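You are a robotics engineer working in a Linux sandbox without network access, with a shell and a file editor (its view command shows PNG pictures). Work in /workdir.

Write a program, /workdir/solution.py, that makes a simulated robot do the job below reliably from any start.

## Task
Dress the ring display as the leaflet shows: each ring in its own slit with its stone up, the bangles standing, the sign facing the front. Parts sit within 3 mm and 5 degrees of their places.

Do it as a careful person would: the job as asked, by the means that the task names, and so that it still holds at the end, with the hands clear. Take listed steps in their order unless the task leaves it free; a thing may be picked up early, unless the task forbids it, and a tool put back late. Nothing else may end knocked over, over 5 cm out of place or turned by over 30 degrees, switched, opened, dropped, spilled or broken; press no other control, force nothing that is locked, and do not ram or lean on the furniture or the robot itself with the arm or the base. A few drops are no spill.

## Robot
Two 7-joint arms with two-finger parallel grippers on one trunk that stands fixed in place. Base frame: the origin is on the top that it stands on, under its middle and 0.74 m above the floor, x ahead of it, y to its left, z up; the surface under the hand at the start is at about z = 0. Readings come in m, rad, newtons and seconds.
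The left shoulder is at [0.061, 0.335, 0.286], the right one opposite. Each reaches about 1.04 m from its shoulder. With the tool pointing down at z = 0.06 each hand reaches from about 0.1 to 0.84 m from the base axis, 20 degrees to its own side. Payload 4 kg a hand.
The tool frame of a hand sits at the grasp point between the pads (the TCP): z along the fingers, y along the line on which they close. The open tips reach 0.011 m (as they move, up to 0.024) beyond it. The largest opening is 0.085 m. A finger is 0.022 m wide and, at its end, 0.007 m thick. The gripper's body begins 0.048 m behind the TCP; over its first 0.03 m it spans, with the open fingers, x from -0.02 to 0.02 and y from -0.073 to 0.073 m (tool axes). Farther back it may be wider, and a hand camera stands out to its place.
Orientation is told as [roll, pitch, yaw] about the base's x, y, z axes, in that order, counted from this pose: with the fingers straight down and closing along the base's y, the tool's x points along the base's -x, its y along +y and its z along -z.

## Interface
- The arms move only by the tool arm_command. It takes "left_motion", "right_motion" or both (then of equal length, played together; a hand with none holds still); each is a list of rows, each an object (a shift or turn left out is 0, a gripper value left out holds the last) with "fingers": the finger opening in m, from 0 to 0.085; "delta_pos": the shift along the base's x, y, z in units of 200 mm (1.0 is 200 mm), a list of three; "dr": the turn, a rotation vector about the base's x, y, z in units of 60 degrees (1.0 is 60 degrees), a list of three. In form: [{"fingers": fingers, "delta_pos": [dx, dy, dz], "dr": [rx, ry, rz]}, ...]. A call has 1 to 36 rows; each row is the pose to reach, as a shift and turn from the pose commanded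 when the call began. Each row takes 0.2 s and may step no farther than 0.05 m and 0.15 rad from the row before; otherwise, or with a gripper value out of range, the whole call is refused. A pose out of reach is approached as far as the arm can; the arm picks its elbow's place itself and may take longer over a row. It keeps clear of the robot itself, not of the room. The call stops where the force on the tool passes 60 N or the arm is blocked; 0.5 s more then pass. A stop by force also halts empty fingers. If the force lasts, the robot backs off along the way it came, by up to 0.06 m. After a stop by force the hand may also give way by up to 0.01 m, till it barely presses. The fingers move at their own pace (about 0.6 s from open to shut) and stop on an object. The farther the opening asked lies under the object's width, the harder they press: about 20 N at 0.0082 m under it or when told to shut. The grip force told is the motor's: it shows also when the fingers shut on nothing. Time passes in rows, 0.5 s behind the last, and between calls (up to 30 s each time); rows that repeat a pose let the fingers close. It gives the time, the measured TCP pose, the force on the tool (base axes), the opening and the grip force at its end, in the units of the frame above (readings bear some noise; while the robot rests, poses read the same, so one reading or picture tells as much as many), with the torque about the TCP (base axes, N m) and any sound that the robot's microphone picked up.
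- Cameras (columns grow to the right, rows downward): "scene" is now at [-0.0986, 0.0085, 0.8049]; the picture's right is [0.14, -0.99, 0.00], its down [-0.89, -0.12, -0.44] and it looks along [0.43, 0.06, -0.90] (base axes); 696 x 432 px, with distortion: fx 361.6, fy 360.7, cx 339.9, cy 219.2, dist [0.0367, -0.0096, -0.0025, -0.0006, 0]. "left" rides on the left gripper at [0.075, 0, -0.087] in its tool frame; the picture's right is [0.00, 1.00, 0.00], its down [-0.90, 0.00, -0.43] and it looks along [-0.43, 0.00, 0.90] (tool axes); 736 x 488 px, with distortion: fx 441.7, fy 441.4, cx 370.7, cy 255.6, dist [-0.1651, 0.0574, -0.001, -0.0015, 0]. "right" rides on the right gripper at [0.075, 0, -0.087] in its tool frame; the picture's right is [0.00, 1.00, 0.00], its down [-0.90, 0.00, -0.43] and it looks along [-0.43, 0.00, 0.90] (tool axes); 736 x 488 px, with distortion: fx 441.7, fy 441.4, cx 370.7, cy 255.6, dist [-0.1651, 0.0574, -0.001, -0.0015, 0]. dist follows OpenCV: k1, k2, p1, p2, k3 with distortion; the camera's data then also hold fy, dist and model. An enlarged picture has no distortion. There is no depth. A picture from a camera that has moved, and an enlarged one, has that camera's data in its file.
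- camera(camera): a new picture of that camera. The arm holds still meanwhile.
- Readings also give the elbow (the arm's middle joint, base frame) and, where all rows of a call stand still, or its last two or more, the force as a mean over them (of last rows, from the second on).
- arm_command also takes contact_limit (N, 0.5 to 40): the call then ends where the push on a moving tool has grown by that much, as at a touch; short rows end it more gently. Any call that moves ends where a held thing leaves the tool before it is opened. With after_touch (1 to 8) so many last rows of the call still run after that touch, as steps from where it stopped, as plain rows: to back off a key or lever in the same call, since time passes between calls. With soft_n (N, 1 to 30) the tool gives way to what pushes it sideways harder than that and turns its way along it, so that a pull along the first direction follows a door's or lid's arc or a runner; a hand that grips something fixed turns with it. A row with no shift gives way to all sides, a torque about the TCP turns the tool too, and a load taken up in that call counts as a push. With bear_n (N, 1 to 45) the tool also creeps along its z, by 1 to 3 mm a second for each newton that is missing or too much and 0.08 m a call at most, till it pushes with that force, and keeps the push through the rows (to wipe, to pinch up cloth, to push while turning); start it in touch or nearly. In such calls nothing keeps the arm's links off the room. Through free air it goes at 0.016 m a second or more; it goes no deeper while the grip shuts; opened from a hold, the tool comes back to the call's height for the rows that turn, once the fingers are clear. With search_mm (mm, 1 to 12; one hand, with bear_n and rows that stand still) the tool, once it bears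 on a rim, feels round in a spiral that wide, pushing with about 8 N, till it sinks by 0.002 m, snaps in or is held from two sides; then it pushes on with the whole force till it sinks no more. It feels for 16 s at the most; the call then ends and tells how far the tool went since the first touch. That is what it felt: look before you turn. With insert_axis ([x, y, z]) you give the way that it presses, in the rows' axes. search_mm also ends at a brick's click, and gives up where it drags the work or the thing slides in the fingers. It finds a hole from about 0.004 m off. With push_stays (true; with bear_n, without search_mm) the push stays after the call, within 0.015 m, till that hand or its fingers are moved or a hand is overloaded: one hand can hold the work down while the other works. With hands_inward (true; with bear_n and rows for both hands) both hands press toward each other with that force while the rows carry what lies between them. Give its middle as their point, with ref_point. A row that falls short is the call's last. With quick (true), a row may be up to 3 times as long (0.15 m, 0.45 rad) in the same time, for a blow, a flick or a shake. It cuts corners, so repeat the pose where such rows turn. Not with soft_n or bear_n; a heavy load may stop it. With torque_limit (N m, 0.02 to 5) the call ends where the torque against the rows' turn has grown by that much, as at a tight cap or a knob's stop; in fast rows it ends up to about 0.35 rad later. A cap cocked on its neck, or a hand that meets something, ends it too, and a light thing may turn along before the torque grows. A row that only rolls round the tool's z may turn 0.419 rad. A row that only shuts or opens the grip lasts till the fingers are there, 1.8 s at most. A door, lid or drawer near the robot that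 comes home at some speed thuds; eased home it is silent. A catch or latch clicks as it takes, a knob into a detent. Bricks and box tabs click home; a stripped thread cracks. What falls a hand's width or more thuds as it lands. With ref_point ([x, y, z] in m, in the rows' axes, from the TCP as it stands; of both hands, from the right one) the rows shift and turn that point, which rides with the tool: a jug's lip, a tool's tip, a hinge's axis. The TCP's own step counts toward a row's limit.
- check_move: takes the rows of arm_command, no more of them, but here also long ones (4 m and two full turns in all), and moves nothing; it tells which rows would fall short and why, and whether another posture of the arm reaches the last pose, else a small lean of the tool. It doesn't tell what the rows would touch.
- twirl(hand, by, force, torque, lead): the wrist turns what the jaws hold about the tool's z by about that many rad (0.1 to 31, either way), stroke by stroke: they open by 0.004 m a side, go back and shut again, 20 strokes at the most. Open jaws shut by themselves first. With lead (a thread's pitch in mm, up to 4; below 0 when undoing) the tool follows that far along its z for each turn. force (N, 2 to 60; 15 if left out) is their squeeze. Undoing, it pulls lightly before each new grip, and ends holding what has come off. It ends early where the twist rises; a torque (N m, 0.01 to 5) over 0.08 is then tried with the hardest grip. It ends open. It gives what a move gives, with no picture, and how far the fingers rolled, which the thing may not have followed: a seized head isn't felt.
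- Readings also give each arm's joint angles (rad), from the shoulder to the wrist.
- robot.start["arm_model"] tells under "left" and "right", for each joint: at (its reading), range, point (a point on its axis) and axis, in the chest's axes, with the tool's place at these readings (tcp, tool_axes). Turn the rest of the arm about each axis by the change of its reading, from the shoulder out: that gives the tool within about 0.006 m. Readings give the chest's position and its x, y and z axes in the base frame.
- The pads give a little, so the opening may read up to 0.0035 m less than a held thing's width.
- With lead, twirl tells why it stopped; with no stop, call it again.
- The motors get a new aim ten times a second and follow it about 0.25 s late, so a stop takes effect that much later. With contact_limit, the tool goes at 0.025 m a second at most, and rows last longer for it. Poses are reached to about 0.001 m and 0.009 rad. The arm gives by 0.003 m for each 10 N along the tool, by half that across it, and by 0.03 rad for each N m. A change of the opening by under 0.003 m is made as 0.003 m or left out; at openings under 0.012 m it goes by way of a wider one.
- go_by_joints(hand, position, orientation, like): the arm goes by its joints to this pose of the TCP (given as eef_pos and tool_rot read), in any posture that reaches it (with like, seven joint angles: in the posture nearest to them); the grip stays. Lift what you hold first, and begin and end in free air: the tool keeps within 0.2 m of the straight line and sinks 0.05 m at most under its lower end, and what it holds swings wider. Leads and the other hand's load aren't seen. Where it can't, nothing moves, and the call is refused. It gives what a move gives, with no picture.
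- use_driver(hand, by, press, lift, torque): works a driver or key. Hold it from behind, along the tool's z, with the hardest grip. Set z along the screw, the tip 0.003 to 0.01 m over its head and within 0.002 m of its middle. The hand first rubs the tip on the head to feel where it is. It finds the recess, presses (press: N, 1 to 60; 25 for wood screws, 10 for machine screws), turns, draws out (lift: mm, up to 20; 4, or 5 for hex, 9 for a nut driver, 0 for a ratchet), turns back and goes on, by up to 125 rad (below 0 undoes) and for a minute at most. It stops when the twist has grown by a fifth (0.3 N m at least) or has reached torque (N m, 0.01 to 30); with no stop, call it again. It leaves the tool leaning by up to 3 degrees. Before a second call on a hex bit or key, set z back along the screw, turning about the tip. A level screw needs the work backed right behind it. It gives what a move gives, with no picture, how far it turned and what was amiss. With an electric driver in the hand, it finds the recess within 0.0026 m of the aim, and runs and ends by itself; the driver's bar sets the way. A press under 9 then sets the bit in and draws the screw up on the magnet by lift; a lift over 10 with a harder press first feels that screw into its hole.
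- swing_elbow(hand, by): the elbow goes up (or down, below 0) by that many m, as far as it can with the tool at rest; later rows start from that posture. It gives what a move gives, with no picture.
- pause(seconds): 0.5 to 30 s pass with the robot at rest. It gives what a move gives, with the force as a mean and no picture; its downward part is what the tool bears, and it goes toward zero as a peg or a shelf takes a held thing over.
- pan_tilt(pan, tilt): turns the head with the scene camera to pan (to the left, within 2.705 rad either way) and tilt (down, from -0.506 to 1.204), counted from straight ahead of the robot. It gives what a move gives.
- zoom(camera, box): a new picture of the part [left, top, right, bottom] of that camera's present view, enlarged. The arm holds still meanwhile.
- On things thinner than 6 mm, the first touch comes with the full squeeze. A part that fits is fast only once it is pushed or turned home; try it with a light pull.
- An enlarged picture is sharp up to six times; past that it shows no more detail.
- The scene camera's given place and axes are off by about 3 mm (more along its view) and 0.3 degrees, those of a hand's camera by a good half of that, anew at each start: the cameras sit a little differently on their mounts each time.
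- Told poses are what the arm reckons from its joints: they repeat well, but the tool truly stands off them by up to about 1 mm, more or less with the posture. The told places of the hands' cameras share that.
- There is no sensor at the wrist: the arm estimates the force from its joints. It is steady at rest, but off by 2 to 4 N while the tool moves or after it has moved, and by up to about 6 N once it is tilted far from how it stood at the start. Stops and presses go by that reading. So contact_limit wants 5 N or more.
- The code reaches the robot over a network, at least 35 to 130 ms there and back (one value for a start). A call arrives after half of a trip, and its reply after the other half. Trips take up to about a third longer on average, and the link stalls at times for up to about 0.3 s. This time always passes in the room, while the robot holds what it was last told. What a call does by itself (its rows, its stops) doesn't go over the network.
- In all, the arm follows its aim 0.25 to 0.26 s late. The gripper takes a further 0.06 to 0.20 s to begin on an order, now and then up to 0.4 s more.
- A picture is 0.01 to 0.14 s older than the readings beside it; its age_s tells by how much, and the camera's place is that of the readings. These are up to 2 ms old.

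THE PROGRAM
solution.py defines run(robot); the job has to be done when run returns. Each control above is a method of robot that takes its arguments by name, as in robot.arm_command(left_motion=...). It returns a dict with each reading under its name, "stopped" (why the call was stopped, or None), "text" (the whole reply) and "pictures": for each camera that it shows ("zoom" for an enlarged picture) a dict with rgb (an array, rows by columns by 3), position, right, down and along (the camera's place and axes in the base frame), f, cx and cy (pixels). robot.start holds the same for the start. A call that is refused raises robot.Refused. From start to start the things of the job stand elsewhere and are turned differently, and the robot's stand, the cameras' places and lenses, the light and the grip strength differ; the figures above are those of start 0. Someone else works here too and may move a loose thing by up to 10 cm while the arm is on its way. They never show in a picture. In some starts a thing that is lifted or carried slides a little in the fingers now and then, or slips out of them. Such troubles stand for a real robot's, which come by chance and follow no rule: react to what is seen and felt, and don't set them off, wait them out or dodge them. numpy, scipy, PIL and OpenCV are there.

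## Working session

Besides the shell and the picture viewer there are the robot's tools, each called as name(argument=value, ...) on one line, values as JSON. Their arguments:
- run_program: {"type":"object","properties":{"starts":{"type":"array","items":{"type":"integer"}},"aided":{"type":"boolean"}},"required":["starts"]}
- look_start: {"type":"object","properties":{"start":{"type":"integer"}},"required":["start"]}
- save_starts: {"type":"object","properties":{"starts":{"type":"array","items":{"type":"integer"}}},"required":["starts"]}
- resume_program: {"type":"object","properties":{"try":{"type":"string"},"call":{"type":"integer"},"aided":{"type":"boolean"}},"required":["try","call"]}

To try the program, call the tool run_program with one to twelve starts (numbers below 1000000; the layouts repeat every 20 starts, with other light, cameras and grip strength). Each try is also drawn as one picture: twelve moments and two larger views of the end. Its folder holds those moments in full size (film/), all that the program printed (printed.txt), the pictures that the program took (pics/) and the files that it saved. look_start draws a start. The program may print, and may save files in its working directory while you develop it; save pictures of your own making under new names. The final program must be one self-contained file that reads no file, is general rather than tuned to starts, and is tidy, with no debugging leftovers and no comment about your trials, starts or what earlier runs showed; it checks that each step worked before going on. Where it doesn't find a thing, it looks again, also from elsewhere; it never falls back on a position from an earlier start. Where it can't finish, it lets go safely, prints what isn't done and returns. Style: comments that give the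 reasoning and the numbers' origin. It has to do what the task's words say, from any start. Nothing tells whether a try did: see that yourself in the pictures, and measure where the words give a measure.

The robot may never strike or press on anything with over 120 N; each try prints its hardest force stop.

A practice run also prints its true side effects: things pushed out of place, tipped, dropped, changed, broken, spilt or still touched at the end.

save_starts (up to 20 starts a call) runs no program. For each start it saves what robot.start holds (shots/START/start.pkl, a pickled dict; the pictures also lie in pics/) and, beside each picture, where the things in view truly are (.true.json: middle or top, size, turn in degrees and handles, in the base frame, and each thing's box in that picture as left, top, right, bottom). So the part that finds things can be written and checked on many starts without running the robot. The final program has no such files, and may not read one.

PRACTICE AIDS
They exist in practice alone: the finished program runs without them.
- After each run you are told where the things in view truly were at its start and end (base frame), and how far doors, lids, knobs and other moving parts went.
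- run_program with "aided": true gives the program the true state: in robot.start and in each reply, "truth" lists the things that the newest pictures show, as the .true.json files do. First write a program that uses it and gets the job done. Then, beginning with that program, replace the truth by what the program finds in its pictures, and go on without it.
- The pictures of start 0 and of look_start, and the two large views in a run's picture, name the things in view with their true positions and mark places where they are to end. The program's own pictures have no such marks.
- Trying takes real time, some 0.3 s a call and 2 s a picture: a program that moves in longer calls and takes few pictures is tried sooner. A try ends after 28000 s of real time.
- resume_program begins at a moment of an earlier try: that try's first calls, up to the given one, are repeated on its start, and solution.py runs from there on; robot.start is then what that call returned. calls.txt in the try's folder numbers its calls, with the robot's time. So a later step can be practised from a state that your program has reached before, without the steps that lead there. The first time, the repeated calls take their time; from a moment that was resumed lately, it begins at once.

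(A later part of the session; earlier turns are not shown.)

```bash
cd /workdir && cat src/30_vision* src/40_gripper*
```

```text
# ---------------------------------------------------------------- vision

BLURS = (12, 8, 5, 3, 1.8, 1)   # px; a fit goes from coarse to fine
CLUTTER = 0.3                   # the edge support that a wrong pose gets by chance
BORDER = np.array([40, 20])     # px; straightening a barrel-shaped picture pushes its rim outward
TINT = 0.25                     # the right colour counts about as much as a clear outline


class View:
    """A picture as an ideal pinhole camera at a known pose would have taken it."""

    def __init__(self, rgb, usable, camera, focal, centre):
        self.rgb, self.usable, self.camera, self.focal = rgb, usable, camera, focal
        self.centre = np.array(centre, float)
        self.white = None   # the colour that the deck's top has for this camera
        self.fields = {}

    @classmethod
    def of(cls, picture, camera=None):
        if camera is None:
            camera = told_camera(picture)
        rgb, focal = picture["rgb"], picture["f"]
        centre = np.array([picture["cx"], picture["cy"]])
        usable = np.full(rgb.shape[:2], 255, np.uint8)
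        if "dist" in picture:
            lens = np.array([[focal, 0, centre[0]], [0, picture["fy"], centre[1]], [0, 0, 1]])
            centre = centre + BORDER
            ideal = np.array([[focal, 0, centre[0]], [0, focal, centre[1]], [0, 0, 1]])
            maps = cv2.initUndistortRectifyMap(lens, np.array(picture["dist"], float), None, ideal,
                                               tuple(rgb.shape[1::-1] + 2 * BORDER), cv2.CV_32FC1)
            rgb = cv2.remap(rgb, *maps, cv2.INTER_CUBIC, borderMode=cv2.BORDER_REPLICATE)
            usable = cv2.remap(usable, *maps, cv2.INTER_NEAREST)
        return cls(rgb, cv2.erode(usable, np.ones((5, 5)), borderValue=0), camera, focal, centre)

    @property
    def eye(self):
        return self.camera[:3, 3]

    @property
    def lens(self):
        return np.array([[self.focal, 0, self.centre[0]], [0, self.focal, self.centre[1]], [0, 0, 1]])

    def pixels(self, local):
        """Where points in the camera's own frame show."""
        return local[..., :2] / np.maximum(local[..., 2:], 1) * self.focal + self.centre

    def project(self, points):
        return self.pixels(apply(inv(self.camera), points))

    def rays(self, pixels):
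        flat = (pixels - self.centre) / self.focal
        return np.concatenate([flat, np.ones_like(flat[..., :1])], -1) @ self.camera[:3, :3].T

    def at_height(self, pixels, z):
        rays = self.rays(pixels)
        return self.eye + rays * (z - self.eye[2])[..., None] / np.minimum(rays[..., 2:], -0.05)

    def shows(self, pixels):
        return lookup(self.usable, pixels, cv2.INTER_NEAREST) > 0

    def blank(self, points, margin=3):
        """Leave out the part of the picture that a convex body covers."""
        local = apply(inv(self.camera), points)
        if local[:, 2].min() > 5:
            hull = cv2.convexHull(np.clip(self.pixels(local), -9999, 9999).astype(np.int32))
            cv2.fillConvexPoly(self.usable, hull, 0)
            cv2.polylines(self.usable, [hull], True, 0, 2 * margin)

    @cached_property
    def edgels(self):
        """Edge points, found to a part of a pixel, with their doubled direction."""
        # Logarithms make an edge in the hand's shadow count like one in the light.
        image = cv2.GaussianBlur(np.log(self.rgb.astype(np.float32) + 20), (0, 0), 0.9)
        gx, gy = (cv2.Scharr(image, -1, dx, 1 - dx, scale=1 / 32) for dx in (1, 0))
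        tensor = cv2.GaussianBlur(np.dstack([(gx * gx - gy * gy).sum(2), 2 * (gx * gy).sum(2)]), (0, 0), 0.6)
        strength = np.sqrt(cv2.magnitude(tensor[..., 0].copy(), tensor[..., 1].copy()))
        grain = max(2.5 * np.median(strength), 0.006)
        rows, columns = np.nonzero((strength > 0.6 * grain) & (self.usable > 0))
        doubled, here = unit(tensor[rows, columns]), strength[rows, columns]
        heading = np.arctan2(doubled[:, 1], doubled[:, 0]) / 2
        across = np.stack([np.cos(heading), np.sin(heading)], 1)
        where = np.stack([columns, rows], 1)
        before, after = lookup(strength, where - across), lookup(strength, where + across)
        ridge = (here > before) & (here >= after)
        offset = 0.5 * (before - after)[ridge] / (before - 2 * here + after)[ridge]
        # The soft rim of a shadow does not stand out from the slope beside it.
        beside = np.minimum(lookup(strength, where - 3 * across), lookup(strength, where + 3 * across))
        weight = 1 / (1 + (grain / np.maximum(here - beside, 1e-4)[ridge]) ** 3)
        return where[ridge] + across[ridge] * offset[:, None], doubled[ridge] * weight[:, None]

    def keeping(self, which):
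        rest = View(self.rgb, self.usable, self.camera, self.focal, self.centre)
        rest.edgels, rest.white = [values[which] for values in self.edgels], self.white
        return rest

    def edges(self, blur):
        """The edgels blurred so that a clear line peaks at 1, as a map of doubled directions."""
        if blur not in self.fields:
            self.fields[blur] = spread_edgels(*self.edgels, self.usable.shape, blur)
        return self.fields[blur]


def overhead(views, area, z, grain):
    """One view, looking straight down with `grain` mm a pixel, of the area (x0, y0, x1, y1)
    at height z, put together from views that were all taken from the same place."""
    eye = views[0].eye
    width, height = int((area[3] - area[1]) / grain), int((area[2] - area[0]) / grain)
    camera = pose(eye)
    camera[:3, :3] = np.column_stack([-Y, -X, -Z])
    whole = View(None, None, camera, (eye[2] - z) / grain, (np.array(area[:1:-1]) - eye[1::-1]) / grain)
    total, weights = np.zeros((height, width, 3), np.float32), np.zeros((height, width, 1), np.float32)
    for view in views:
        warp = view.lens @ view.camera[:3, :3].T @ camera[:3, :3] @ inv(whole.lens)
        # Each fades out toward its rim, so that unlike exposures leave no seam.
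        fade = cv2.distanceTransform(view.usable, cv2.DIST_L2, 3).clip(0, 40) ** 2
        rgb, fade = (cv2.warpPerspective(image, warp, (width, height), flags=how | cv2.WARP_INVERSE_MAP)
                     for image, how in ((view.rgb, cv2.INTER_CUBIC), (fade, cv2.INTER_LINEAR)))
        total += rgb * fade[..., None]
        weights += fade[..., None]
    whole.rgb = (total / np.maximum(weights, 1e-3)).round().astype(np.uint8)
    whole.white = views[0].white
    whole.usable = cv2.erode((weights[..., 0] > 4).astype(np.uint8), np.ones((5, 5)), borderValue=0)
    return whole


def told_camera(picture):
    camera = pose(np.array(picture["position"]) * 1000)
    axes = np.column_stack([picture[axis] for axis in ("right", "down", "along")])
    camera[:3, :3] = Rotation.from_matrix(axes).as_matrix()
    return camera


def lookup(image, pixels, how=cv2.INTER_LINEAR):
    """The image's values at an array of (column, row) positions, 0 outside."""
    flat = np.clip(pixels, -9, 30000).astype(np.float32).reshape(-1, 2)
    count = len(flat)
    grid = np.resize(flat, (count // 1024 + 1, 1024, 2))    # OpenCV limits a map's width
    values = cv2.remap(image, grid, None, how)
    return values.reshape((-1,) + image.shape[2:])[:count].reshape(pixels.shape[:-1] + image.shape[2:])


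def spread_edgels(where, doubled, shape, blur):
    height, width = shape
    image = np.zeros((height * width, 2), np.float32)
    where = np.clip(where, 0, (width - 1.01, height - 1.01))
    whole, part = where.astype(int), where % 1
    for step in itertools.product((0, 1), repeat=2):
        share = np.where(step, part, 1 - part).prod(1)
        np.add.at(image, (whole + step) @ (1, width), (doubled * share[:, None]).astype(np.float32))
    image = cv2.GaussianBlur(image.reshape(height, width, 2), (0, 0), blur) * np.float32(2.6 * blur)
    return image / np.maximum(norm(image, axis=2, keepdims=True) / np.float32(1.3), 1)


def agreement(edges, normals):
    """How well edge map values back up lines with these normals; 0 from 30 degrees off."""
    nx, ny = normals[..., 0], normals[..., 1]
    along = edges[..., 0] * (nx * nx - ny * ny) + edges[..., 1] * 2 * nx * ny
    return np.maximum(2 * along - np.hypot(edges[..., 0], edges[..., 1]), 0)


class Sighting:
    """A shape's edges as one view would show them, at each of a stack of poses."""

    def __init__(self, view, shape, poses, others=()):
        self.view, self.shape = view, shape
        eyes = apply(inv(poses), view.eye[None])
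        points, planes = shape.outline(eyes)
        # An edge that only just peeps out would borrow the support of the edge before it.
        aside = 0.09 * norm(eyes, axis=-1, keepdims=True) * planes
        self.behind = shape.hides(points, eyes + aside, own=True) | shape.hides(points, eyes - aside, own=True)
        world = apply(poses, points)
        for other in others:
            into = inv(other.pose)
            self.behind |= other.shape.hides(apply(into, world), apply(into, view.eye[None]))
        self.seen = ~self.behind & view.shows(view.project(world))

    def drawn(self, poses):
        """Each edge point's pixel, its normal in the picture, and how many px it moves along
        that normal with a shift and turn of the shape in its own frame."""
        view = self.view
        to_camera = inv(view.camera) @ poses
        points, planes = self.shape.outline(apply(inv(poses), view.eye[None]))
        local = apply(to_camera, points)
        normals = (planes @ np.swapaxes(to_camera[:, :3, :3], 1, 2))[..., :2]
        length = norm(normals, axis=-1, keepdims=True) + 1e-9
        slopes = np.concatenate([planes, np.cross(points, planes)], -1)
        slopes *= view.focal / (np.maximum(local[..., 2:], 1) * length)
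        return view.pixels(local), normals / length, slopes

    def measure(self, poses, blur):
        """Each edge point's support, the way to the edge near it in px, and its slopes."""
        pixels, normals, slopes = self.drawn(poses)
        probes = pixels + np.array([-blur, 0, blur])[:, None, None, None] * normals
        before, here, after = agreement(lookup(self.view.edges(blur), probes), normals)
        # For a blurred line the probes' centroid lies at 0.55 of the way to it.
        way = blur * (after - before) / (before + here + after + 0.05) / 0.55
        return np.minimum(here, 1) * self.seen, way, slopes


@dataclass
class Fit:
    pose: np.ndarray
    quality: float      # mean support of the edges that should show, 0 to 1
    coverage: float     # the share of the shape's edges that should show, summed over views
    variety: float      # 0 if all the support runs one way, as along some straight edge; 1 for a circle
    score: float


def fit(shape, views, guesses, shift, turn, others=(), tries=24, axes=np.eye(3), pivot=np.zeros(3)):
    """The pose of a shape that best explains the views.

    shift and turn tell how far off a guess may be at its pivot, along and about the axes.
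    Many tries start about the guesses and slide down ever less blurred edge maps. Blur
    merges neighbouring edges, so at each step the worse tries start anew near the better.
    """
    guesses = np.reshape(guesses, (-1, 4, 4))
    slack = np.concatenate([np.broadcast_to(shift, 3), np.broadcast_to(turn, 3)])
    scale = max(view.focal / norm(view.eye - guesses[0, :3, 3]) for view in views)
    reach = scale * max(slack[:3].max(), slack[3:].max() * shape.radius / 2)
    blurs = [blur for blur in BLURS if blur <= max(0.7 * reach, 3)]
    random = np.random.default_rng(0)
    poses = origins = guesses

    def strain():
        turns = rotvec(poses @ inv(origins))
        return np.hstack([((poses - origins) @ (*pivot, 1))[:, :3] @ axes, turns @ axes]) / slack

    for blur in blurs:
        which = np.arange(max(tries, len(poses))) % len(poses)
        jitter = random.normal(size=(len(which), 6)) * slack * min(0.9, 2.5 * blur / reach)
        jitter[:len(poses)] = 0
        poses = nudged(poses[which] @ pose(pivot), jitter[:, :3] @ axes.T, jitter[:, 3:] @ axes.T) @ pose(-pivot)
        origins = origins[which]
        sightings = [Sighting(view, shape, poses, others) for view in views]
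        # Neighbouring points err together: a view is worth some 40 separate ones.
        worth = 40 / len(shape.points) / (0.4 * blur) ** 2
        for _ in range(4):
            prior = np.zeros((len(poses), 6, 6))
            prior[:, :3, :3] = prior[:, 3:, 3:] = axes.T @ poses[:, :3, :3]
            prior[:, :3, 3:] = prior[:, :3, :3] @ np.cross(np.eye(3), pivot).T
            prior /= slack[:, None]
            matrix = np.swapaxes(prior, 1, 2) @ prior
            pull = -np.swapaxes(prior, 1, 2) @ strain()[..., None]
            for sighting in sightings:
                support, way, slopes = sighting.measure(poses, blur)
                weighted = np.swapaxes(slopes * (worth * support)[..., None], 1, 2)
                matrix, pull = matrix + weighted @ slopes, pull + weighted @ way[..., None]
            step = np.linalg.solve(matrix, pull)[..., 0]
            poses = poses @ pose(step[:, :3], step[:, 3:])
        supports = [sighting.measure(poses, blur)[0] for sighting in sightings]
        backed = sum(support.mean(1) for support in supports)
        shown = sum(sighting.seen.mean(1) for sighting in sightings)
        scores = backed - CLUTTER * shown - 0.003 * (strain() ** 2).sum(1)
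        # Tries that have met count once.
        order = np.argsort(-scores)
        marks = apply(poses[order], corners(shape.bounds))
        met = norm(marks[:, None] - marks, axis=3).max(2) < 0.5 * blur / scale
        order = order[~np.tril(met, -1).any(1)][:len(poses) // 2]
        poses, origins = poses[order], origins[order]
    best = order[0]
    headings = sightings[0].drawn(poses[:1])[1][0] @ (1, 1j)
    variety = 1 - abs(supports[0][best] @ headings ** 2) / (supports[0][best].sum() + 1e-6)
    return Fit(poses[0], backed[best] / max(shown[best], 0.05), shown[best], variety, scores[best])


def unexplained(view, things):
    """The view without the edgels that these things account for."""
    where, doubled = view.edgels
    tree, keep = KDTree(where), np.ones(len(where), bool)
    for thing in things:
        sighting = Sighting(view, thing.shape, thing.pose[None])
        pixels, normals, _ = (values[sighting.seen] for values in sighting.drawn(thing.pose[None]))
        pairs = KDTree(pixels).sparse_distance_matrix(tree, 15, output_type="ndarray")
        point, edgel = pairs["i"], pairs["j"]
        keep[edgel[(abs(np.sum((where[edgel] - pixels[point]) * normals[point], 1)) < 2.2)
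                   & (agreement(unit(doubled[edgel]), normals[point]) > 0.5)]] = False
    return view.keeping(keep)


def steady(view, earlier):
    """Which edgels of a view an earlier one has in the same place."""
    where, doubled = view.edgels
    return np.sum(lookup(earlier.edges(1), where) * unit(doubled), 1) > 0.12


def likeness(rgb, colour):
    """How like a colour the values are, from 0 to 1. Shade matters less than hue."""
    ratios = np.log((rgb + np.float32(5)) / np.float32(colour + 5))
    shade = ratios.mean(-1, keepdims=True)
    return np.exp(-(((ratios - 0.7 * shade) / 0.2) ** 2).sum(-1))


def match(view, shape, at, colour):
    """How well a shape at that pose has that colour. A glint may cover some of its tinted points."""
    pixels = view.project(apply(at, shape.tinted))
    values = np.sort(likeness(lookup(view.rgb, pixels), view.white * colour) * view.shows(pixels))
    return values[len(values) // 3:].mean()


def sweep(shape, view, stances, blur, colour=None):
    """Poses of a shape that an overhead view hints at, the likeliest first.

    The shape's edges slide over the view in each stance (a turn and a height). They are
    drawn anew for each tile of the view, since a thing's sides show more toward the rim.
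    """
    stride, (height, width) = max(int(0.8 * blur), 2), view.usable.shape
    scale = view.focal / view.eye[2] / stride
    size = int(view.eye[2] / 6 * scale)
    margin = size + int(3 * shape.radius * scale)
    # One map for each of twelve edge directions, an empty one for hidden points, one for colour.
    edges = view.edges(blur)[::stride, ::stride]
    maps = [np.minimum(agreement(edges, np.float32([np.cos(angle), np.sin(angle)])), 1) - np.float32(CLUTTER)
            for angle in np.arange(12) * np.pi / 12]
    maps.append(0 * maps[0])
    if colour is not None:
        maps.append(np.float32(TINT) * likeness(view.rgb[::stride, ::stride], view.white * colour))
    maps = np.pad(maps, ((0, 0), (margin, margin), (margin, margin)), constant_values=-CLUTTER)
    windows = sliding_window_view(maps, (size, size), (1, 2))

    def slid(which, pixels):
        places = np.clip(np.round(pixels / stride).astype(int) + margin - size // 2, 0,
                         np.array(windows.shape[2:0:-1]) - 1)
        return np.array([windows[one, at[:, 1], at[:, 0]].mean(0) for one, at in zip(which, places)])

    hints = []
    for corner in itertools.product(range(0, width // stride, size), range(0, height // stride, size)):
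        poses = stances.copy()
        poses[:, :3, 3] = view.at_height((np.array(corner) + size // 2) * stride, stances[:, 2, 3])
        sighting = Sighting(view, shape, poses)
        pixels, normals, _ = sighting.drawn(poses)
        directions = np.round(np.arctan2(normals[..., 1], normals[..., 0]) * 12 / np.pi).astype(int) % 12
        scores = slid(np.where(sighting.behind, 12, directions), pixels)
        if colour is not None:
            scores += slid([13] * len(poses), view.project(apply(poses, shape.tinted)))
        best = scores.max(0)
        for row, column in np.argwhere((best == cv2.dilate(best, np.ones((9, 9)))) & (best > 0)):
            hint = stances[scores[:, row, column].argmax()].copy()
            hint[:3, 3] = view.at_height((np.array(corner) + (column, row)) * stride, hint[2, 3])
            hints.append((best[row, column], hint))
    return [hint for _, hint in sorted(hints, key=lambda scored: -scored[0])]


# ---------------------------------------------------------------- gripper

OPEN = 85
DOWN = pose(turn=np.pi * Y)     # fingers down, closing along y, the camera toward the robot

# Tool frame: the body, its flange, the cable plug, the two cameras and the wrist.
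HAND_BOXES = np.array([box(20, 42, (-95, -48)), box(36, 36, (-355, -95)), box((-60, -35), 16, (-125, -80)),
                       box((55, 98), 19, (-117, -78)), box((35, 78), 47, (-165, -130))])


def tip(gap):
    """How far the fingertips reach beyond the TCP: they swing on links 57.5 long."""
    return np.sqrt(57.5 ** 2 - (gap / 2 - 5.7) ** 2) - 33


def mirrored(boxes):
    return np.array(list(boxes) + [np.sort(a_box * (1, -1, 1), axis=0) for a_box in boxes])


def finger_boxes(gap):
    """Both fingers: the pad, its backing, and the links, which widen toward the body."""
    y, z = gap / 2, tip(gap)
    return mirrored([box(11, (y, y + 7.4), (z - 38, z)),
                     box(8, (y + 7, y + 13.5), (z - 42, z - 6)),
                     box(14, (y, y + 22), (z - 50, z - 34)),
                     box(15, (y, y + 33), (z - 62, z - 42)),
                     box(17, (y, y + 45 - gap / 6), (z - 75, z - 54)),
                     box(20, (12, 66 + gap / 12), (-85, -48 - gap / 20))])


def hand_boxes(gap):
    return np.vstack([finger_boxes(gap), HAND_BOXES])


def finger_hulls(gap):
    """Points whose convex hulls cover the fingers. The pads' tips are rounded, radius 4.5."""
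    boxes = finger_boxes(gap)
    pads = boxes[:, 1, 2] == tip(gap)
    return [corners(a_box) for a_box in boxes[~pads]] + [
        np.vstack([corners(pad + [(inset, 0, 0), (-inset, 0, -back)]) for inset, back in ((0, 4), (1.2, 1.2), (4, 0))])
        for pad in boxes[pads]]


def finger_outline(gap):
    """The edges of the pads that stand against the background in the hand's own camera."""
    inner, outer, end, edges = gap / 2 - 0.15, gap / 2 + 6.5, tip(gap), []
    for side in (1, -1):
        # The tip's corner is rounded.
        right, left = sorted((side * (inner + 1.3), side * (outer - 1)))
        edges += [line((6.5, right, end - 4.5), (6.5, left, end - 4.5), 0.5, 4.5),
                  line((11, side * outer, end - 12), (11, side * outer, end - 4), 2),
                  line((-10.6, side * inner, end - 30), (-10.6, side * inner, end - 5), 2),
                  line((-7, side * inner, end), (7, side * inner, end), 1.5)]
    return Shape(edges, finger_boxes(gap), opaque=())
```

```bash
cd /workdir && cat src/50_arm* src/60_parts*
```

```text
# ---------------------------------------------------------------- arms

# From the robot's arm model: the two long links, and the wrist's place in the tool frame.
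UPPER_ARM, FOREARM, WRIST = 420.8, 314.3, np.array([0, 0, -309.5])
# The elbow's limits keep the wrist between 245 and 735 from the shoulder.
NEAREST, FARTHEST = 255, 718
WRIST_BEND = 2.04
HUB = (330, 0)      # well within the reach of both arms
# The left tool's place and the joint angles, with the elbow straight up; the right arm mirrors
# them. Parked, an arm is out of the way of the other one and of the scene camera.
READY = (380, 100, 280), (0.62, 0.23, 0, 1.68, 0, 1.23, -0.62)
PARKED = (240, 430, 480), (-0.51, -0.22, 0, 1.49, 0, 1.87, 0.51)


class Arm:
    def __init__(self, robot, side):
        self.robot, self.side = robot, side
        self.shoulder = np.array([60., 330 if side == "left" else -330, 286])
        self.bias = np.zeros(3)     # brings this arm's readings into agreement with the stand's pose
        self.parked = False
        self.white = None           # the deck's colour in this hand's camera, once that is calibrated
        self.load = self.hold = None    # the part in the fingers, and its pose in the tool frame
        self.shut_at = 0            # the opening at which they took it
        self.failed = []            # tool poses that did not work out
        self.read(robot.start)
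        self.aim = self.pose        # the commanded pose, from which rows are counted
        self.mount = inv(self.pose) @ told_camera(robot.start["pictures"][side])

    def read(self, reply):
        turn = Rotation.from_euler("xyz", reply[self.side + "_tool_rot"]).as_rotvec()
        self.pose = pose(np.array(reply[self.side + "_eef_pos"]) * 1000 + self.bias, turn) @ DOWN
        self.gap = reply[self.side + "_finger_gap"] * 1000
        self.force = np.array(reply[self.side + "_wrist_force"])
        self.elbow = np.array(reply[self.side + "_elbow"]) * 1000
        self.twist = np.pi - np.sign(self.shoulder[1]) * reply[self.side + "_joint angles"][6]
        if self.load:
            self.load.pose = self.pose @ self.hold

    def shift(self, by):
        """Take the tool to stand elsewhere than its readings say."""
        self.bias, self.pose, self.aim = self.bias + by, nudged(self.pose, by), nudged(self.aim, by)

    def body(self, tools):
        """The boxes of the hand and its load at each of the tool poses."""
        parts = [placed_boxes(tools @ self.hold, self.load.shape.solids)] if self.load else []
        return np.concatenate([placed_boxes(tools, hand_boxes(self.gap))] + parts, axis=-3)

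    def rows(self, poses):
        rows, last = [], np.zeros(3)
        for shift, turn in zip((poses - self.aim)[:, :3, 3], rotvec(poses @ inv(self.aim))):
            # A turn has to count on past half a circle, not jump to the other sense.
            last = min(turn, turn - 2 * np.pi * unit(turn), key=lambda option: norm(option - last))
            rows.append({"delta_pos": (shift / 200).tolist(), "dr": (last / (60 * DEG)).tolist()})
        return rows

    def call(self, control, **arguments):
        try:
            reply = control(**arguments)
        except self.robot.Refused as refusal:
            raise Trouble(f"the {self.side} arm refused: {refusal}") from None
        self.read(reply)
        return reply["stopped"]

    def command(self, rows, **options):
        return self.call(self.robot.arm_command, **{self.side + "_motion": rows}, **options)

    def station(self, which):
        (x, y, z), _ = which
        return pose((x, y * np.sign(self.shoulder[1]), z), np.pi * Z) @ DOWN

    def go_by_joints(self, station):
        """On the way to its parking place the upper arm passes the vertical, where a straight
        path may flip the shoulder over. A way by the joints cannot."""
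        goal = self.station(station)
        stopped = self.call(self.robot.go_by_joints, hand=self.side, position=(goal[:3, 3] / 1000).tolist(),
                            orientation=[0, 0, np.pi], like=list(station[1]))
        self.aim, self.parked = self.pose, station is PARKED and not stopped
        if stopped:
            raise Trouble(f"the {self.side} arm stopped short: {stopped}")

    def journey(self, poses):
        """Follow a long way. Left to itself, the elbow wanders sideways, and there is a wall."""
        for leg in np.array_split(poses, len(poses) // 15 + 1):
            sideways = unit(np.cross(apply(self.pose, WRIST[None])[0] - self.shoulder, Z))
            if abs((self.elbow - self.shoulder) @ sideways) > 70:
                with suppress(self.robot.Refused):
                    self.read(self.robot.swing_elbow(hand=self.side, by=0.3))
            self.follow(leg)

    def follow(self, poses, touch=None):
        """Pass through the poses. Returns whether a touch of that many N ended it early."""
        options = {"contact_limit": touch} if touch else {}
        while len(poses):
            leg, poses = poses[:36], poses[36:]
            stopped = self.command(self.rows(leg), **options)
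            touched = bool(stopped) and "as much as was asked" in stopped
            distance, angle = apart(leg[-1], self.pose)
            lost = touched or stopped or distance > (4 if touch else 2.5) or angle > 2 * DEG
            if touched:
                # The commanded pose stays on the line, as far along as the tool got.
                way = between(self.aim, leg[-1], 0.1)
                self.aim = way[apart(way, self.pose)[0].argmin()]
            elif lost:
                self.aim = self.pose
            else:
                # The tool scatters about the commanded pose, so a reading corrects that only in part.
                share = 0 if touch else 0.25
                self.aim = nudged(leg[-1], share * (self.pose - leg[-1])[:3, 3], share * rotvec(self.pose @ inv(leg[-1])))
            if self.load and (self.gap < self.shut_at / 2 or stopped and "left the tool" in stopped):
                part, self.load = self.load, None
                part.lose()
                raise Trouble(f"the {part.name} slipped out of the fingers")
            if touched:
                return True
            if lost:
                self.failed.append(leg[-1])
                raise Trouble(f"the {self.side} arm stopped short: {stopped or 'out of reach'}")
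        return False

    def go(self, goal, step=45, touch=None):
        return self.follow(between(self.aim, goal, step), touch)

    def fingers(self, gap):
        self.command([{"fingers": float(np.clip(gap, 0, OPEN)) / 1000}])

    def picture(self):
        # The arm creeps on by some tenths of a mm after a move.
        self.read(self.robot.pause(seconds=0.5))
        return self.robot.camera(camera=self.side)["pictures"][self.side]

    def view(self, picture, fingers=False):
        view = View.of(picture, self.pose @ self.mount)
        view.white = self.white
        if not fingers:
            for hull in finger_hulls(self.gap):
                view.blank(apply(self.pose, hull), 1)
        return view

    def look(self):
        return self.view(self.picture())

    def calibrate(self, picture):
        """Correct the camera's place on the tool by where the open fingers show. That puts
        its error near zero just where it matters, between the fingertips."""
        found = fit(finger_outline(self.gap), [self.view(picture, True)], self.pose, 2.5, 0.01 * DEG, tries=60)
        if found.quality > 0.55:
            self.mount = inv(found.pose) @ self.pose @ self.mount
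        return found.quality > 0.55

    def posture(self, tools):
        """For tool poses, with the elbow up: the room left to the reach's limits in mm, and
        the last joint's angle, which cannot pass through 0."""
        out = tools[:, :3, :3] @ WRIST + tools[:, :3, 3] - self.shoulder
        span = norm(out, axis=1, keepdims=True)
        ahead = (span ** 2 + UPPER_ARM ** 2 - FOREARM ** 2) / (2 * span)
        up = unit(Z - unit(out) * unit(out)[:, 2:])
        elbow = ahead * unit(out) + np.sqrt(np.maximum(UPPER_ARM ** 2 - ahead ** 2, 0)) * up
        hinge = np.cross(out - elbow, tools[:, :3, 2])
        bend = angle_between(out - elbow, tools[:, :3, 2])
        room = np.min([span[:, 0] - NEAREST, FARTHEST - span[:, 0], 200 * (WRIST_BEND - bend)], 0)
        twist = np.arctan2(-np.sum(hinge * tools[:, :3, 0], 1), np.sum(hinge * tools[:, :3, 1], 1))
        return room, twist % (2 * np.pi)

    def effort(self, tools):
        """What speaks against tool poses: nearness to the arm's limits, and earlier failures.
        The arm moves its elbow as it likes, which shifts the last joint by up to 0.35 rad."""
        room, twist = self.posture(tools)
        ease = np.minimum(room, 100 * (np.pi - abs(twist - np.pi) - 0.35))
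        cost = np.where(ease > 0, np.maximum(50 - ease, 0) / 8 + 0.3 * abs(twist - np.pi), np.inf)
        for failure in self.failed:
            distance, angle = apart(failure, tools)
            cost += 5 * np.exp(-(distance / 50) ** 2 - (angle / (25 * DEG)) ** 2)
        return cost

    def pulled_into_reach(self, tools):
        """A path's poses, shifted level so that the wrist is neither too near nor too far."""
        out = tools[:, :3, :3] @ WRIST + tools[:, :3, 3] - self.shoulder
        radius, span = norm(out[:, :2], axis=1), norm(out, axis=1)
        near, far = (np.sqrt(np.maximum(limit ** 2 - out[:, 2] ** 2, 0))
                     for limit in (min(NEAREST, *span[[0, -1]]), max(FARTHEST, *span[[0, -1]])))
        # Close over the shoulder the first joint would have to whip round.
        wanted = np.clip(radius, np.maximum(near, min(215, *radius[[0, -1]])), far)
        return nudged(tools, out * (1, 1, 0) * (wanted / radius - 1)[:, None])

    def path(self, stops, goal):
        """Poses through the stops (x, y, z and the share of the turn made by then), turning
        to the goal the way round that the last joint allows."""
        leans = [swing(-Z, end[:3, 2]) for end in (self.aim, goal)]
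        yaws = [rotvec(pose(turn=-lean) @ end @ DOWN)[2] for lean, end in zip(leans, (self.aim, goal))]

        def poses_for(yaw):
            angle = abs(yaw) + norm(leans[1] - leans[0])
            legs = [np.linspace(a, b, int(max(norm(b[:3] - a[:3]) / 14, angle * (b - a)[3] / 0.06)) + 1, False)
                    for a, b in zip(stops, stops[1:])]
            places, share = np.split(np.vstack(legs + [stops[-1]]), [3], axis=1)
            return self.pulled_into_reach(pose(places, leans[0] + share * (leans[1] - leans[0]))
                                          @ pose(turn=Z * (yaws[0] + share * yaw)) @ DOWN)

        short = (yaws[1] - yaws[0] + np.pi) % (2 * np.pi) - np.pi
        twist = np.unwrap(self.posture(poses_for(short))[1])
        twist += 2 * np.pi * round((self.twist - twist[0]) / (2 * np.pi))
        return poses_for(short - 2 * np.pi * np.floor(twist[-1] / (2 * np.pi)))[1:]

    def route(self, goal, obstacles):
        """The lowest way to the goal that keeps the hand and its load clear of the obstacles:
        straight, else over them, else by way of the hub, where there is room to turn."""
        ends = np.array([self.aim, goal])
        clear_ends = clearance(self.body(ends), obstacles, 13)
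        start, end = ends[:, :3, 3]
        for lift, detour in sorted(itertools.product((0, 15, 30, 50, 75, 110, 160, 230), (False, True)),
                                   key=lambda way: way[0] + 70 * way[1]):
            first, last = np.maximum((start[2], end[2]), min(start[2], end[2]) + lift)
            middle = [(*HUB, first, 0), (*HUB, last, 1)] if detour else []
            poses = self.path(np.array([(*start, 0), (*start[:2], first, 0), *middle,
                                        (*end[:2], last, 1), (*end, 1)]), goal)
            # The hand may start and end close to things, but must gain room as it leaves them.
            from_ends = norm(poses[:, None, :2, 3] - ends[:, :2, 3], axis=2)
            wanted = np.minimum((clear_ends - 1 + 0.1 * from_ends).min(1), 12)
            if (clearance(self.body(poses), obstacles, 13) >= wanted).all():
                poses = thinned(self.aim, poses)
                if self.reaches(poses):
                    return poses
        return None

    def reaches(self, poses):
        """Whether the robot itself expects to get through the poses."""
        picked = poses[np.linspace(0, len(poses) - 1, min(len(poses), 36)).round().astype(int)]
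        reply = self.robot.check_move(**{self.side + "_motion": self.rows(picked)})
        return "fall short" not in reply["text"]


def thinned(start, poses):
    """As few of the poses as the limits of a row allow. The arm cuts corners, so these come twice."""
    kept, skipped = [start], []
    for one, following in zip(poses, poses[1:]):
        skipped.append(one[:3, 3])
        distance, angle = apart(kept[-1], following)
        heading = unit((following - kept[-1])[:3, 3])
        aside = norm(np.cross(np.array(skipped) - kept[-1][:3, 3], heading), axis=1).max()
        if distance > 45 or angle > 0.13 or aside > 2:
            corner = angle_between((one - kept[-1])[:3, 3], (following - one)[:3, 3]) > 45 * DEG
            kept.extend(list(between(kept[-1], one)) + [one] * int(corner))
            skipped = []
    return np.array(kept[1:] + list(between(kept[-1], poses[-1])))


# ---------------------------------------------------------------- parts and their places

@dataclass(eq=False)
class Grip:
    tool: np.ndarray        # the tool's pose in the part's frame, with the fingers shut on it
    width: float
    cost: float = 0
    flat: bool = False      # the part lies so flat that the fingertips first feel for the ground

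    def turned(self, turn, about=np.zeros(3), cost=0):
        return replace(self, tool=pose(about, turn) @ pose(-about) @ self.tool, cost=self.cost + cost)


def pinches(point, closing, down, width, depth, cost=0, leans=(0,), flat=False):
    """Grips at a point, with the camera on either side. The fingers reach `depth` past the
    point; where they lean about the closing line, their leading corner does."""
    grips = []
    for lean, side in itertools.product(np.array(leans) * DEG, (1, -1)):
        tool = pose(point)
        tool[:3, :3] = np.column_stack([side * np.cross(closing, down), side * closing, down])
        inset = (depth - 11 * abs(np.sin(lean))) / np.cos(lean)
        grips.append(Grip(tool @ pose(turn=lean * Y) @ pose((inset - tip(width)) * Z), width, cost, flat))
    return grips


def all_round(grips, count):
    """The grips repeated about the part's x."""
    return [grip.turned(angle * X) for angle in np.linspace(0, 2 * np.pi, count, endpoint=False) for grip in grips]


def stances(turns, count, height, span=2 * np.pi):
    """Each of the turns at `count` headings."""
    headings = pose(height * Z, np.linspace(0, span, count, endpoint=False)[:, None] * Z)
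    return (headings[:, None] @ pose(turn=turns).reshape(-1, 4, 4)).reshape(-1, 4, 4)


@dataclass(eq=False)
class Kind:
    shape: Shape
    grips: list
    stances: np.ndarray     # how it may be found lying about
    rests: np.ndarray       # how it lies at rest, on ground at z = 0
    least: float            # the least quality of a true fit
    play: tuple = (0.8, 0.8, 0.15, 0.15, 0.15, 1)     # mm and degrees by which it varies in its seat
    rolls: tuple = (0,)     # degrees by which it may have rolled over in its seat
    askew: float = 0.7      # degrees by which it may lean against the faces of the fingers
    blur: float = 5         # px for the search: about a tenth of its size
    homes: list = field(default_factory=list)       # its slots in the holders, on the stand
    sunk: float = 0         # how deep it stands in these
    turns: np.ndarray = field(default_factory=lambda: pose(turn=[0 * Z, np.pi * Z]))    # that leave it alike


LEANS = (-36, -24, -12, 0, 12, 24, 36)


def box_kind(shape, least, grips):
    """Such parts lie level, or tilted across the board's edge."""
    half = -shape.bounds[0, 2]
    grips = grips + [grip.turned(np.pi * Z) for grip in grips if grip.cost]
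    return Kind(shape, grips, stances(np.array([-13, 0, 13])[:, None] * DEG * X, 30, half + 7, np.pi),
                stances(0 * Z, 4, half, np.pi), least)


def ring_kind(shape, head, width, tips):
    """A ring goes into its slit held by the head; the fingertips must end above the band's
    shoulders. Held near the camera's side of the fingers, it shows most of its band."""
    def on_head(closing, cost):
        return [Grip(grip.tool @ pose(aside * X), width, cost + abs(aside + 5) / 4 + abs(lean) / 12)
                for lean in LEANS for aside in (-5, 0, 7)
                for grip in pinches(tips * Z, closing, -Z, width, 11 * abs(np.sin(lean * DEG)), leans=[lean])]

    grips = on_head(Y, 0) + on_head(X, 5)
    grips += [grip.turned(roll * DEG * X, head * Z, 5) for grip in grips if grip.cost < 1.5 for roll in (-10, 10)]
    # A lying ring rests on its head and the far side of its band.
    slope = (width / 2 - 1.8) / (head + 10.3)
    lying = pose((1.55 + 10.3 * slope) * Z, (np.pi / 2 - slope) * Y)
    ahead, _, up = lying[:3, :3]
    flats = [Grip(grip.tool @ pose(aside * X), width, cost + abs(aside) / 4, True)
             for middle, closing, width, cost in ((-5 * ahead, Y, 20.6, 0), (3.2 * ahead, ahead, 27, 3))
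             for grip in pinches(middle, closing, -up, width, 0) for aside in ((-7, 0, 7) if cost else (0,))]
    flats += [grip.turned(up * angle * DEG, 0 * Z, abs(angle) / 15) for grip in flats[:2] for angle in (-40, -20, 20, 40)]
    grips += flats + [grip.turned(np.pi * Z) for grip in flats]
    tilts = np.array([80, 55, 30])[:, None] * DEG * Y
    return Kind(shape, grips, np.vstack([stances(tilts, 24, 13), stances(0 * Z, 8, 25, np.pi)]),
                stances(0 * Z, 8, 0) @ lying, 0.22, (0.3, 0.3, 0.25, 8, 2, 1.5), (0, -22, 22, -46, 46, -70, 70),
                4, 1.8, [holder + (x, 0, 1.5) for holder in RING_HOLDERS for x in HOLDER_SLITS], 9)


FRAMES = box_kind(FRAME, 0.42,
                  [grip for x in (0, 15, 30) for grip in pinches((x, 0, 9.1), Y, -Z, 44.7, 10, x / 12, LEANS)]
                  + [grip for x in (0, 25) for grip in pinches((x, 21.3, 9.1), Y, -Z, 2.1, 10, 6 + x / 12, LEANS)]
                  + pinches((47.85, 0, 9.1), X, -Z, 2.1, 10, 7, LEANS[1:-1]))
PADS = box_kind(PAD, 0.52, [grip for x in (0, 15, 30) for grip in pinches((x, 0, 9), Y, -Z, 39, 7, x / 10, LEANS)])
BLOCKS = box_kind(BLOCK, 0.5,
                  [grip for x in (0, 12, 22) for grip in pinches((x, 0, 13), Y, -Z, 58, 14, x / 8, LEANS)]
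                  + [grip for y in (0, 15) for grip in pinches((0, y, 13), X, -Z, 70, 14, 1 + y / 8, LEANS)])
RINGS, PEARL_RINGS = ring_kind(RING, 13.3, 12.4, 10.1), ring_kind(PEARL_RING, 13.9, 10, 11.1)
BANGLES = Kind(BANGLE,
               all_round(pinches(30.7 * Z, X, -Z, 6, 14), 24)
               + all_round([grip for down in (X, -X) for grip in pinches(-4 * Z, Y, down, 61.4, 0, flat=True)
                            + pinches(-29.7 * Z, Z, down, 2, 0, 3, flat=True)], 12),
               np.vstack([stances(np.pi / 2 * Y, 1, 10), stances([72 * DEG * Y, 55 * DEG * Y, 0 * Y], 12, 22)]),
               stances(np.pi / 2 * Y, 1, 3), 0.35, (0.4, 0.4, 0.3, 1, 2, 1.5), blur=3,
               homes=[BANGLE_HOLDER + (x, 0, 20.3) for x in HOLDER_SLOTS], sunk=13,
               turns=(pose(turn=[0 * Z, np.pi * Z])[:, None]
                      @ pose(turn=np.arange(0, 360, 12)[:, None] * DEG * X)).reshape(-1, 4, 4))
FACE_UP_OR_DOWN = [np.pi / 2 * Y, -np.pi / 2 * Y]
SIGNS = Kind(SIGN,
             [grip for y in (-15, 0, 15) for grip in pinches((0, y, 37.5), X, -Z, 3, 18, abs(y) / 8, LEANS[1:-1])]
             + [grip for down in (X, -X) for grip in pinches(-5 * Z, Y, down, 70, 0, flat=True)
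                + pinches(0 * Z, Z, down, 75, 0, 3, flat=True)],
             stances(FACE_UP_OR_DOWN + [72 * DEG * Y, -72 * DEG * Y], 36, 12), stances(FACE_UP_OR_DOWN, 8, 1.5),
             0.42, (0.4, 0.6, 0.2, 0.2, 3, 0.5), blur=3, homes=[SIGN_HOLDER + (0, 0, 22.5)], sunk=10,
             turns=np.eye(4)[None])

# Red, green and blue of the stones and the other parts, as shares of those of the deck's top.
COLOURS = {"orange": (0.93, 0.59, 0.33), "red": (0.84, 0.35, 0.39), "pink": (0.91, 0.53, 0.78),
           "pearl": (1.11, 1.2, 1.44), "black": (0.38, 0.33, 0.36), "purple": (0.63, 0.4, 0.99),
           "green": (0.39, 0.72, 0.5), "blue": (0.38, 0.44, 0.96),
           "gold": (0.87, 0.79, 0.66), "silver": (0.83, 0.82, 0.86),
           "frame": (0.78, 0.82, 0.92), "pad": (0.79, 0.81, 0.89), "block": (0.97, 0.9, 1.01), "sign": (0.9, 0.85, 0.96)}


@dataclass(eq=False)
class Thing:
    name: str
    shape: Shape
    pose: np.ndarray = None     # None while it is not known

    def solids(self):
        return placed_boxes(self.pose, self.shape.solids)


@dataclass(eq=False)
class Place:
    host: Thing
    offset: np.ndarray          # the part's pose in the host's frame
    depth: float = 0            # how far it goes in below the rim
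    drop: float = 0             # how far above its seat the fingers have to let it go
    cost: float = 0

    @property
    def pose(self):
        return self.host.pose @ self.offset


class Part(Thing):
    def __init__(self, name, kind, place):
        super().__init__(name, kind.shape)
        self.kind, self.place = kind, place
        self.colour, self.sort = COLOURS[name.split()[0]], name.split()[-1]
        self.done = False       # whether a hand's camera has seen it sit in its place
        self.tries = 0          # how often it has been taken up, or has given trouble
        self.last = None        # where it was before it was lost
        self.missed = []        # where a hand's camera has looked for it in vain

    def match(self, view, at):
        return match(view, self.shape, at, self.colour)

    def plausible(self, found, views):
        """Whether a fit is of this part rather than of clutter."""
        return (found.quality > self.kind.least and found.coverage > 0.15 and found.variety > 0.15
                and max(self.match(view, found.pose) for view in views) > 0.25)

    def lose(self):
        if self.pose is not None:
            self.last, self.pose, self.done = self.pose, None, False

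    def alike(self, at):
        """That one of the poses which look the same as `at` that is nearest to its own."""
        poses = at @ self.kind.turns
        nearest = poses[apart(poses, self.pose)[1].argmin()]
        if self.kind is BANGLES:
            nearest = nearest @ pose(turn=rotvec(inv(nearest) @ self.pose) * X)
        return nearest

    def seated(self, seat):
        """The poses in which it may stand in a seat."""
        return (seat if self.pose is None else self.alike(seat)) @ pose(turn=np.outer(self.kind.rolls, DEG * X))

    def settle(self, at):
        """Take up a measured pose. The part is done if that is within the task's 3 mm and 5 degrees
        of its place, less the cameras' error. A ring rests rolled by up to 4.3 degrees, so tilt has
        little margin."""
        self.pose, self.done = at, False
        if self.place.host.pose is not None:
            seat = self.alike(self.place.pose)
            shift, turn = (at - seat)[:3, 3], rotvec(at @ inv(seat))
            self.done = (norm(shift) < 2.6 and abs(shift[2]) < 1.5 and abs(turn[2]) < 3 * DEG
                         and norm(turn[:2]) < min(4.7 + 0.15 * self.tries, 5.4) * DEG)
            if self.done:
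                # Whichever way round it went in, its slots count from the front.
                self.pose = at @ inv(seat) @ self.place.pose


def leaflet_steps(stand):
    """The parts with their places, in the leaflet's order. Its rows run from front to back."""
    frames = [Part("frame", FRAMES, Place(stand, pose((*recess.mean(0)[:2], 4.5)), 5)) for recess in FRAME_RECESSES]
    pads = [Part("pad", PADS, Place(frame, pose(3.5 * Z), 14.6, 4.5)) for frame in frames]
    rows = ("orange", "red", "pink", "pearl"), ("black", "purple", "green", "blue")
    rings = [Part(stone + " ring", PEARL_RINGS if stone == "pearl" else RINGS, Place(pad, pose((x, 0, 10)), 9.3, 0.8))
             for pad, row in zip(pads, rows) for stone, x in zip(row, SLITS)]
    block = Part("block", BLOCKS, Place(stand, pose((*BLOCK_RECESS.mean(0)[:2], 8)), 5))
    bangles = [Part(metal + " bangle", BANGLES, Place(block, pose((x, 0, 31.3)), 12.4))
               for metal, x in zip(("gold", "silver"), BANGLE_SLOTS)]
    sign = Part("sign", SIGNS, Place(stand, pose(SOCKET + 38.5 * Z), 10))
    return frames + pads + rings + [block] + bangles + [sign]
```

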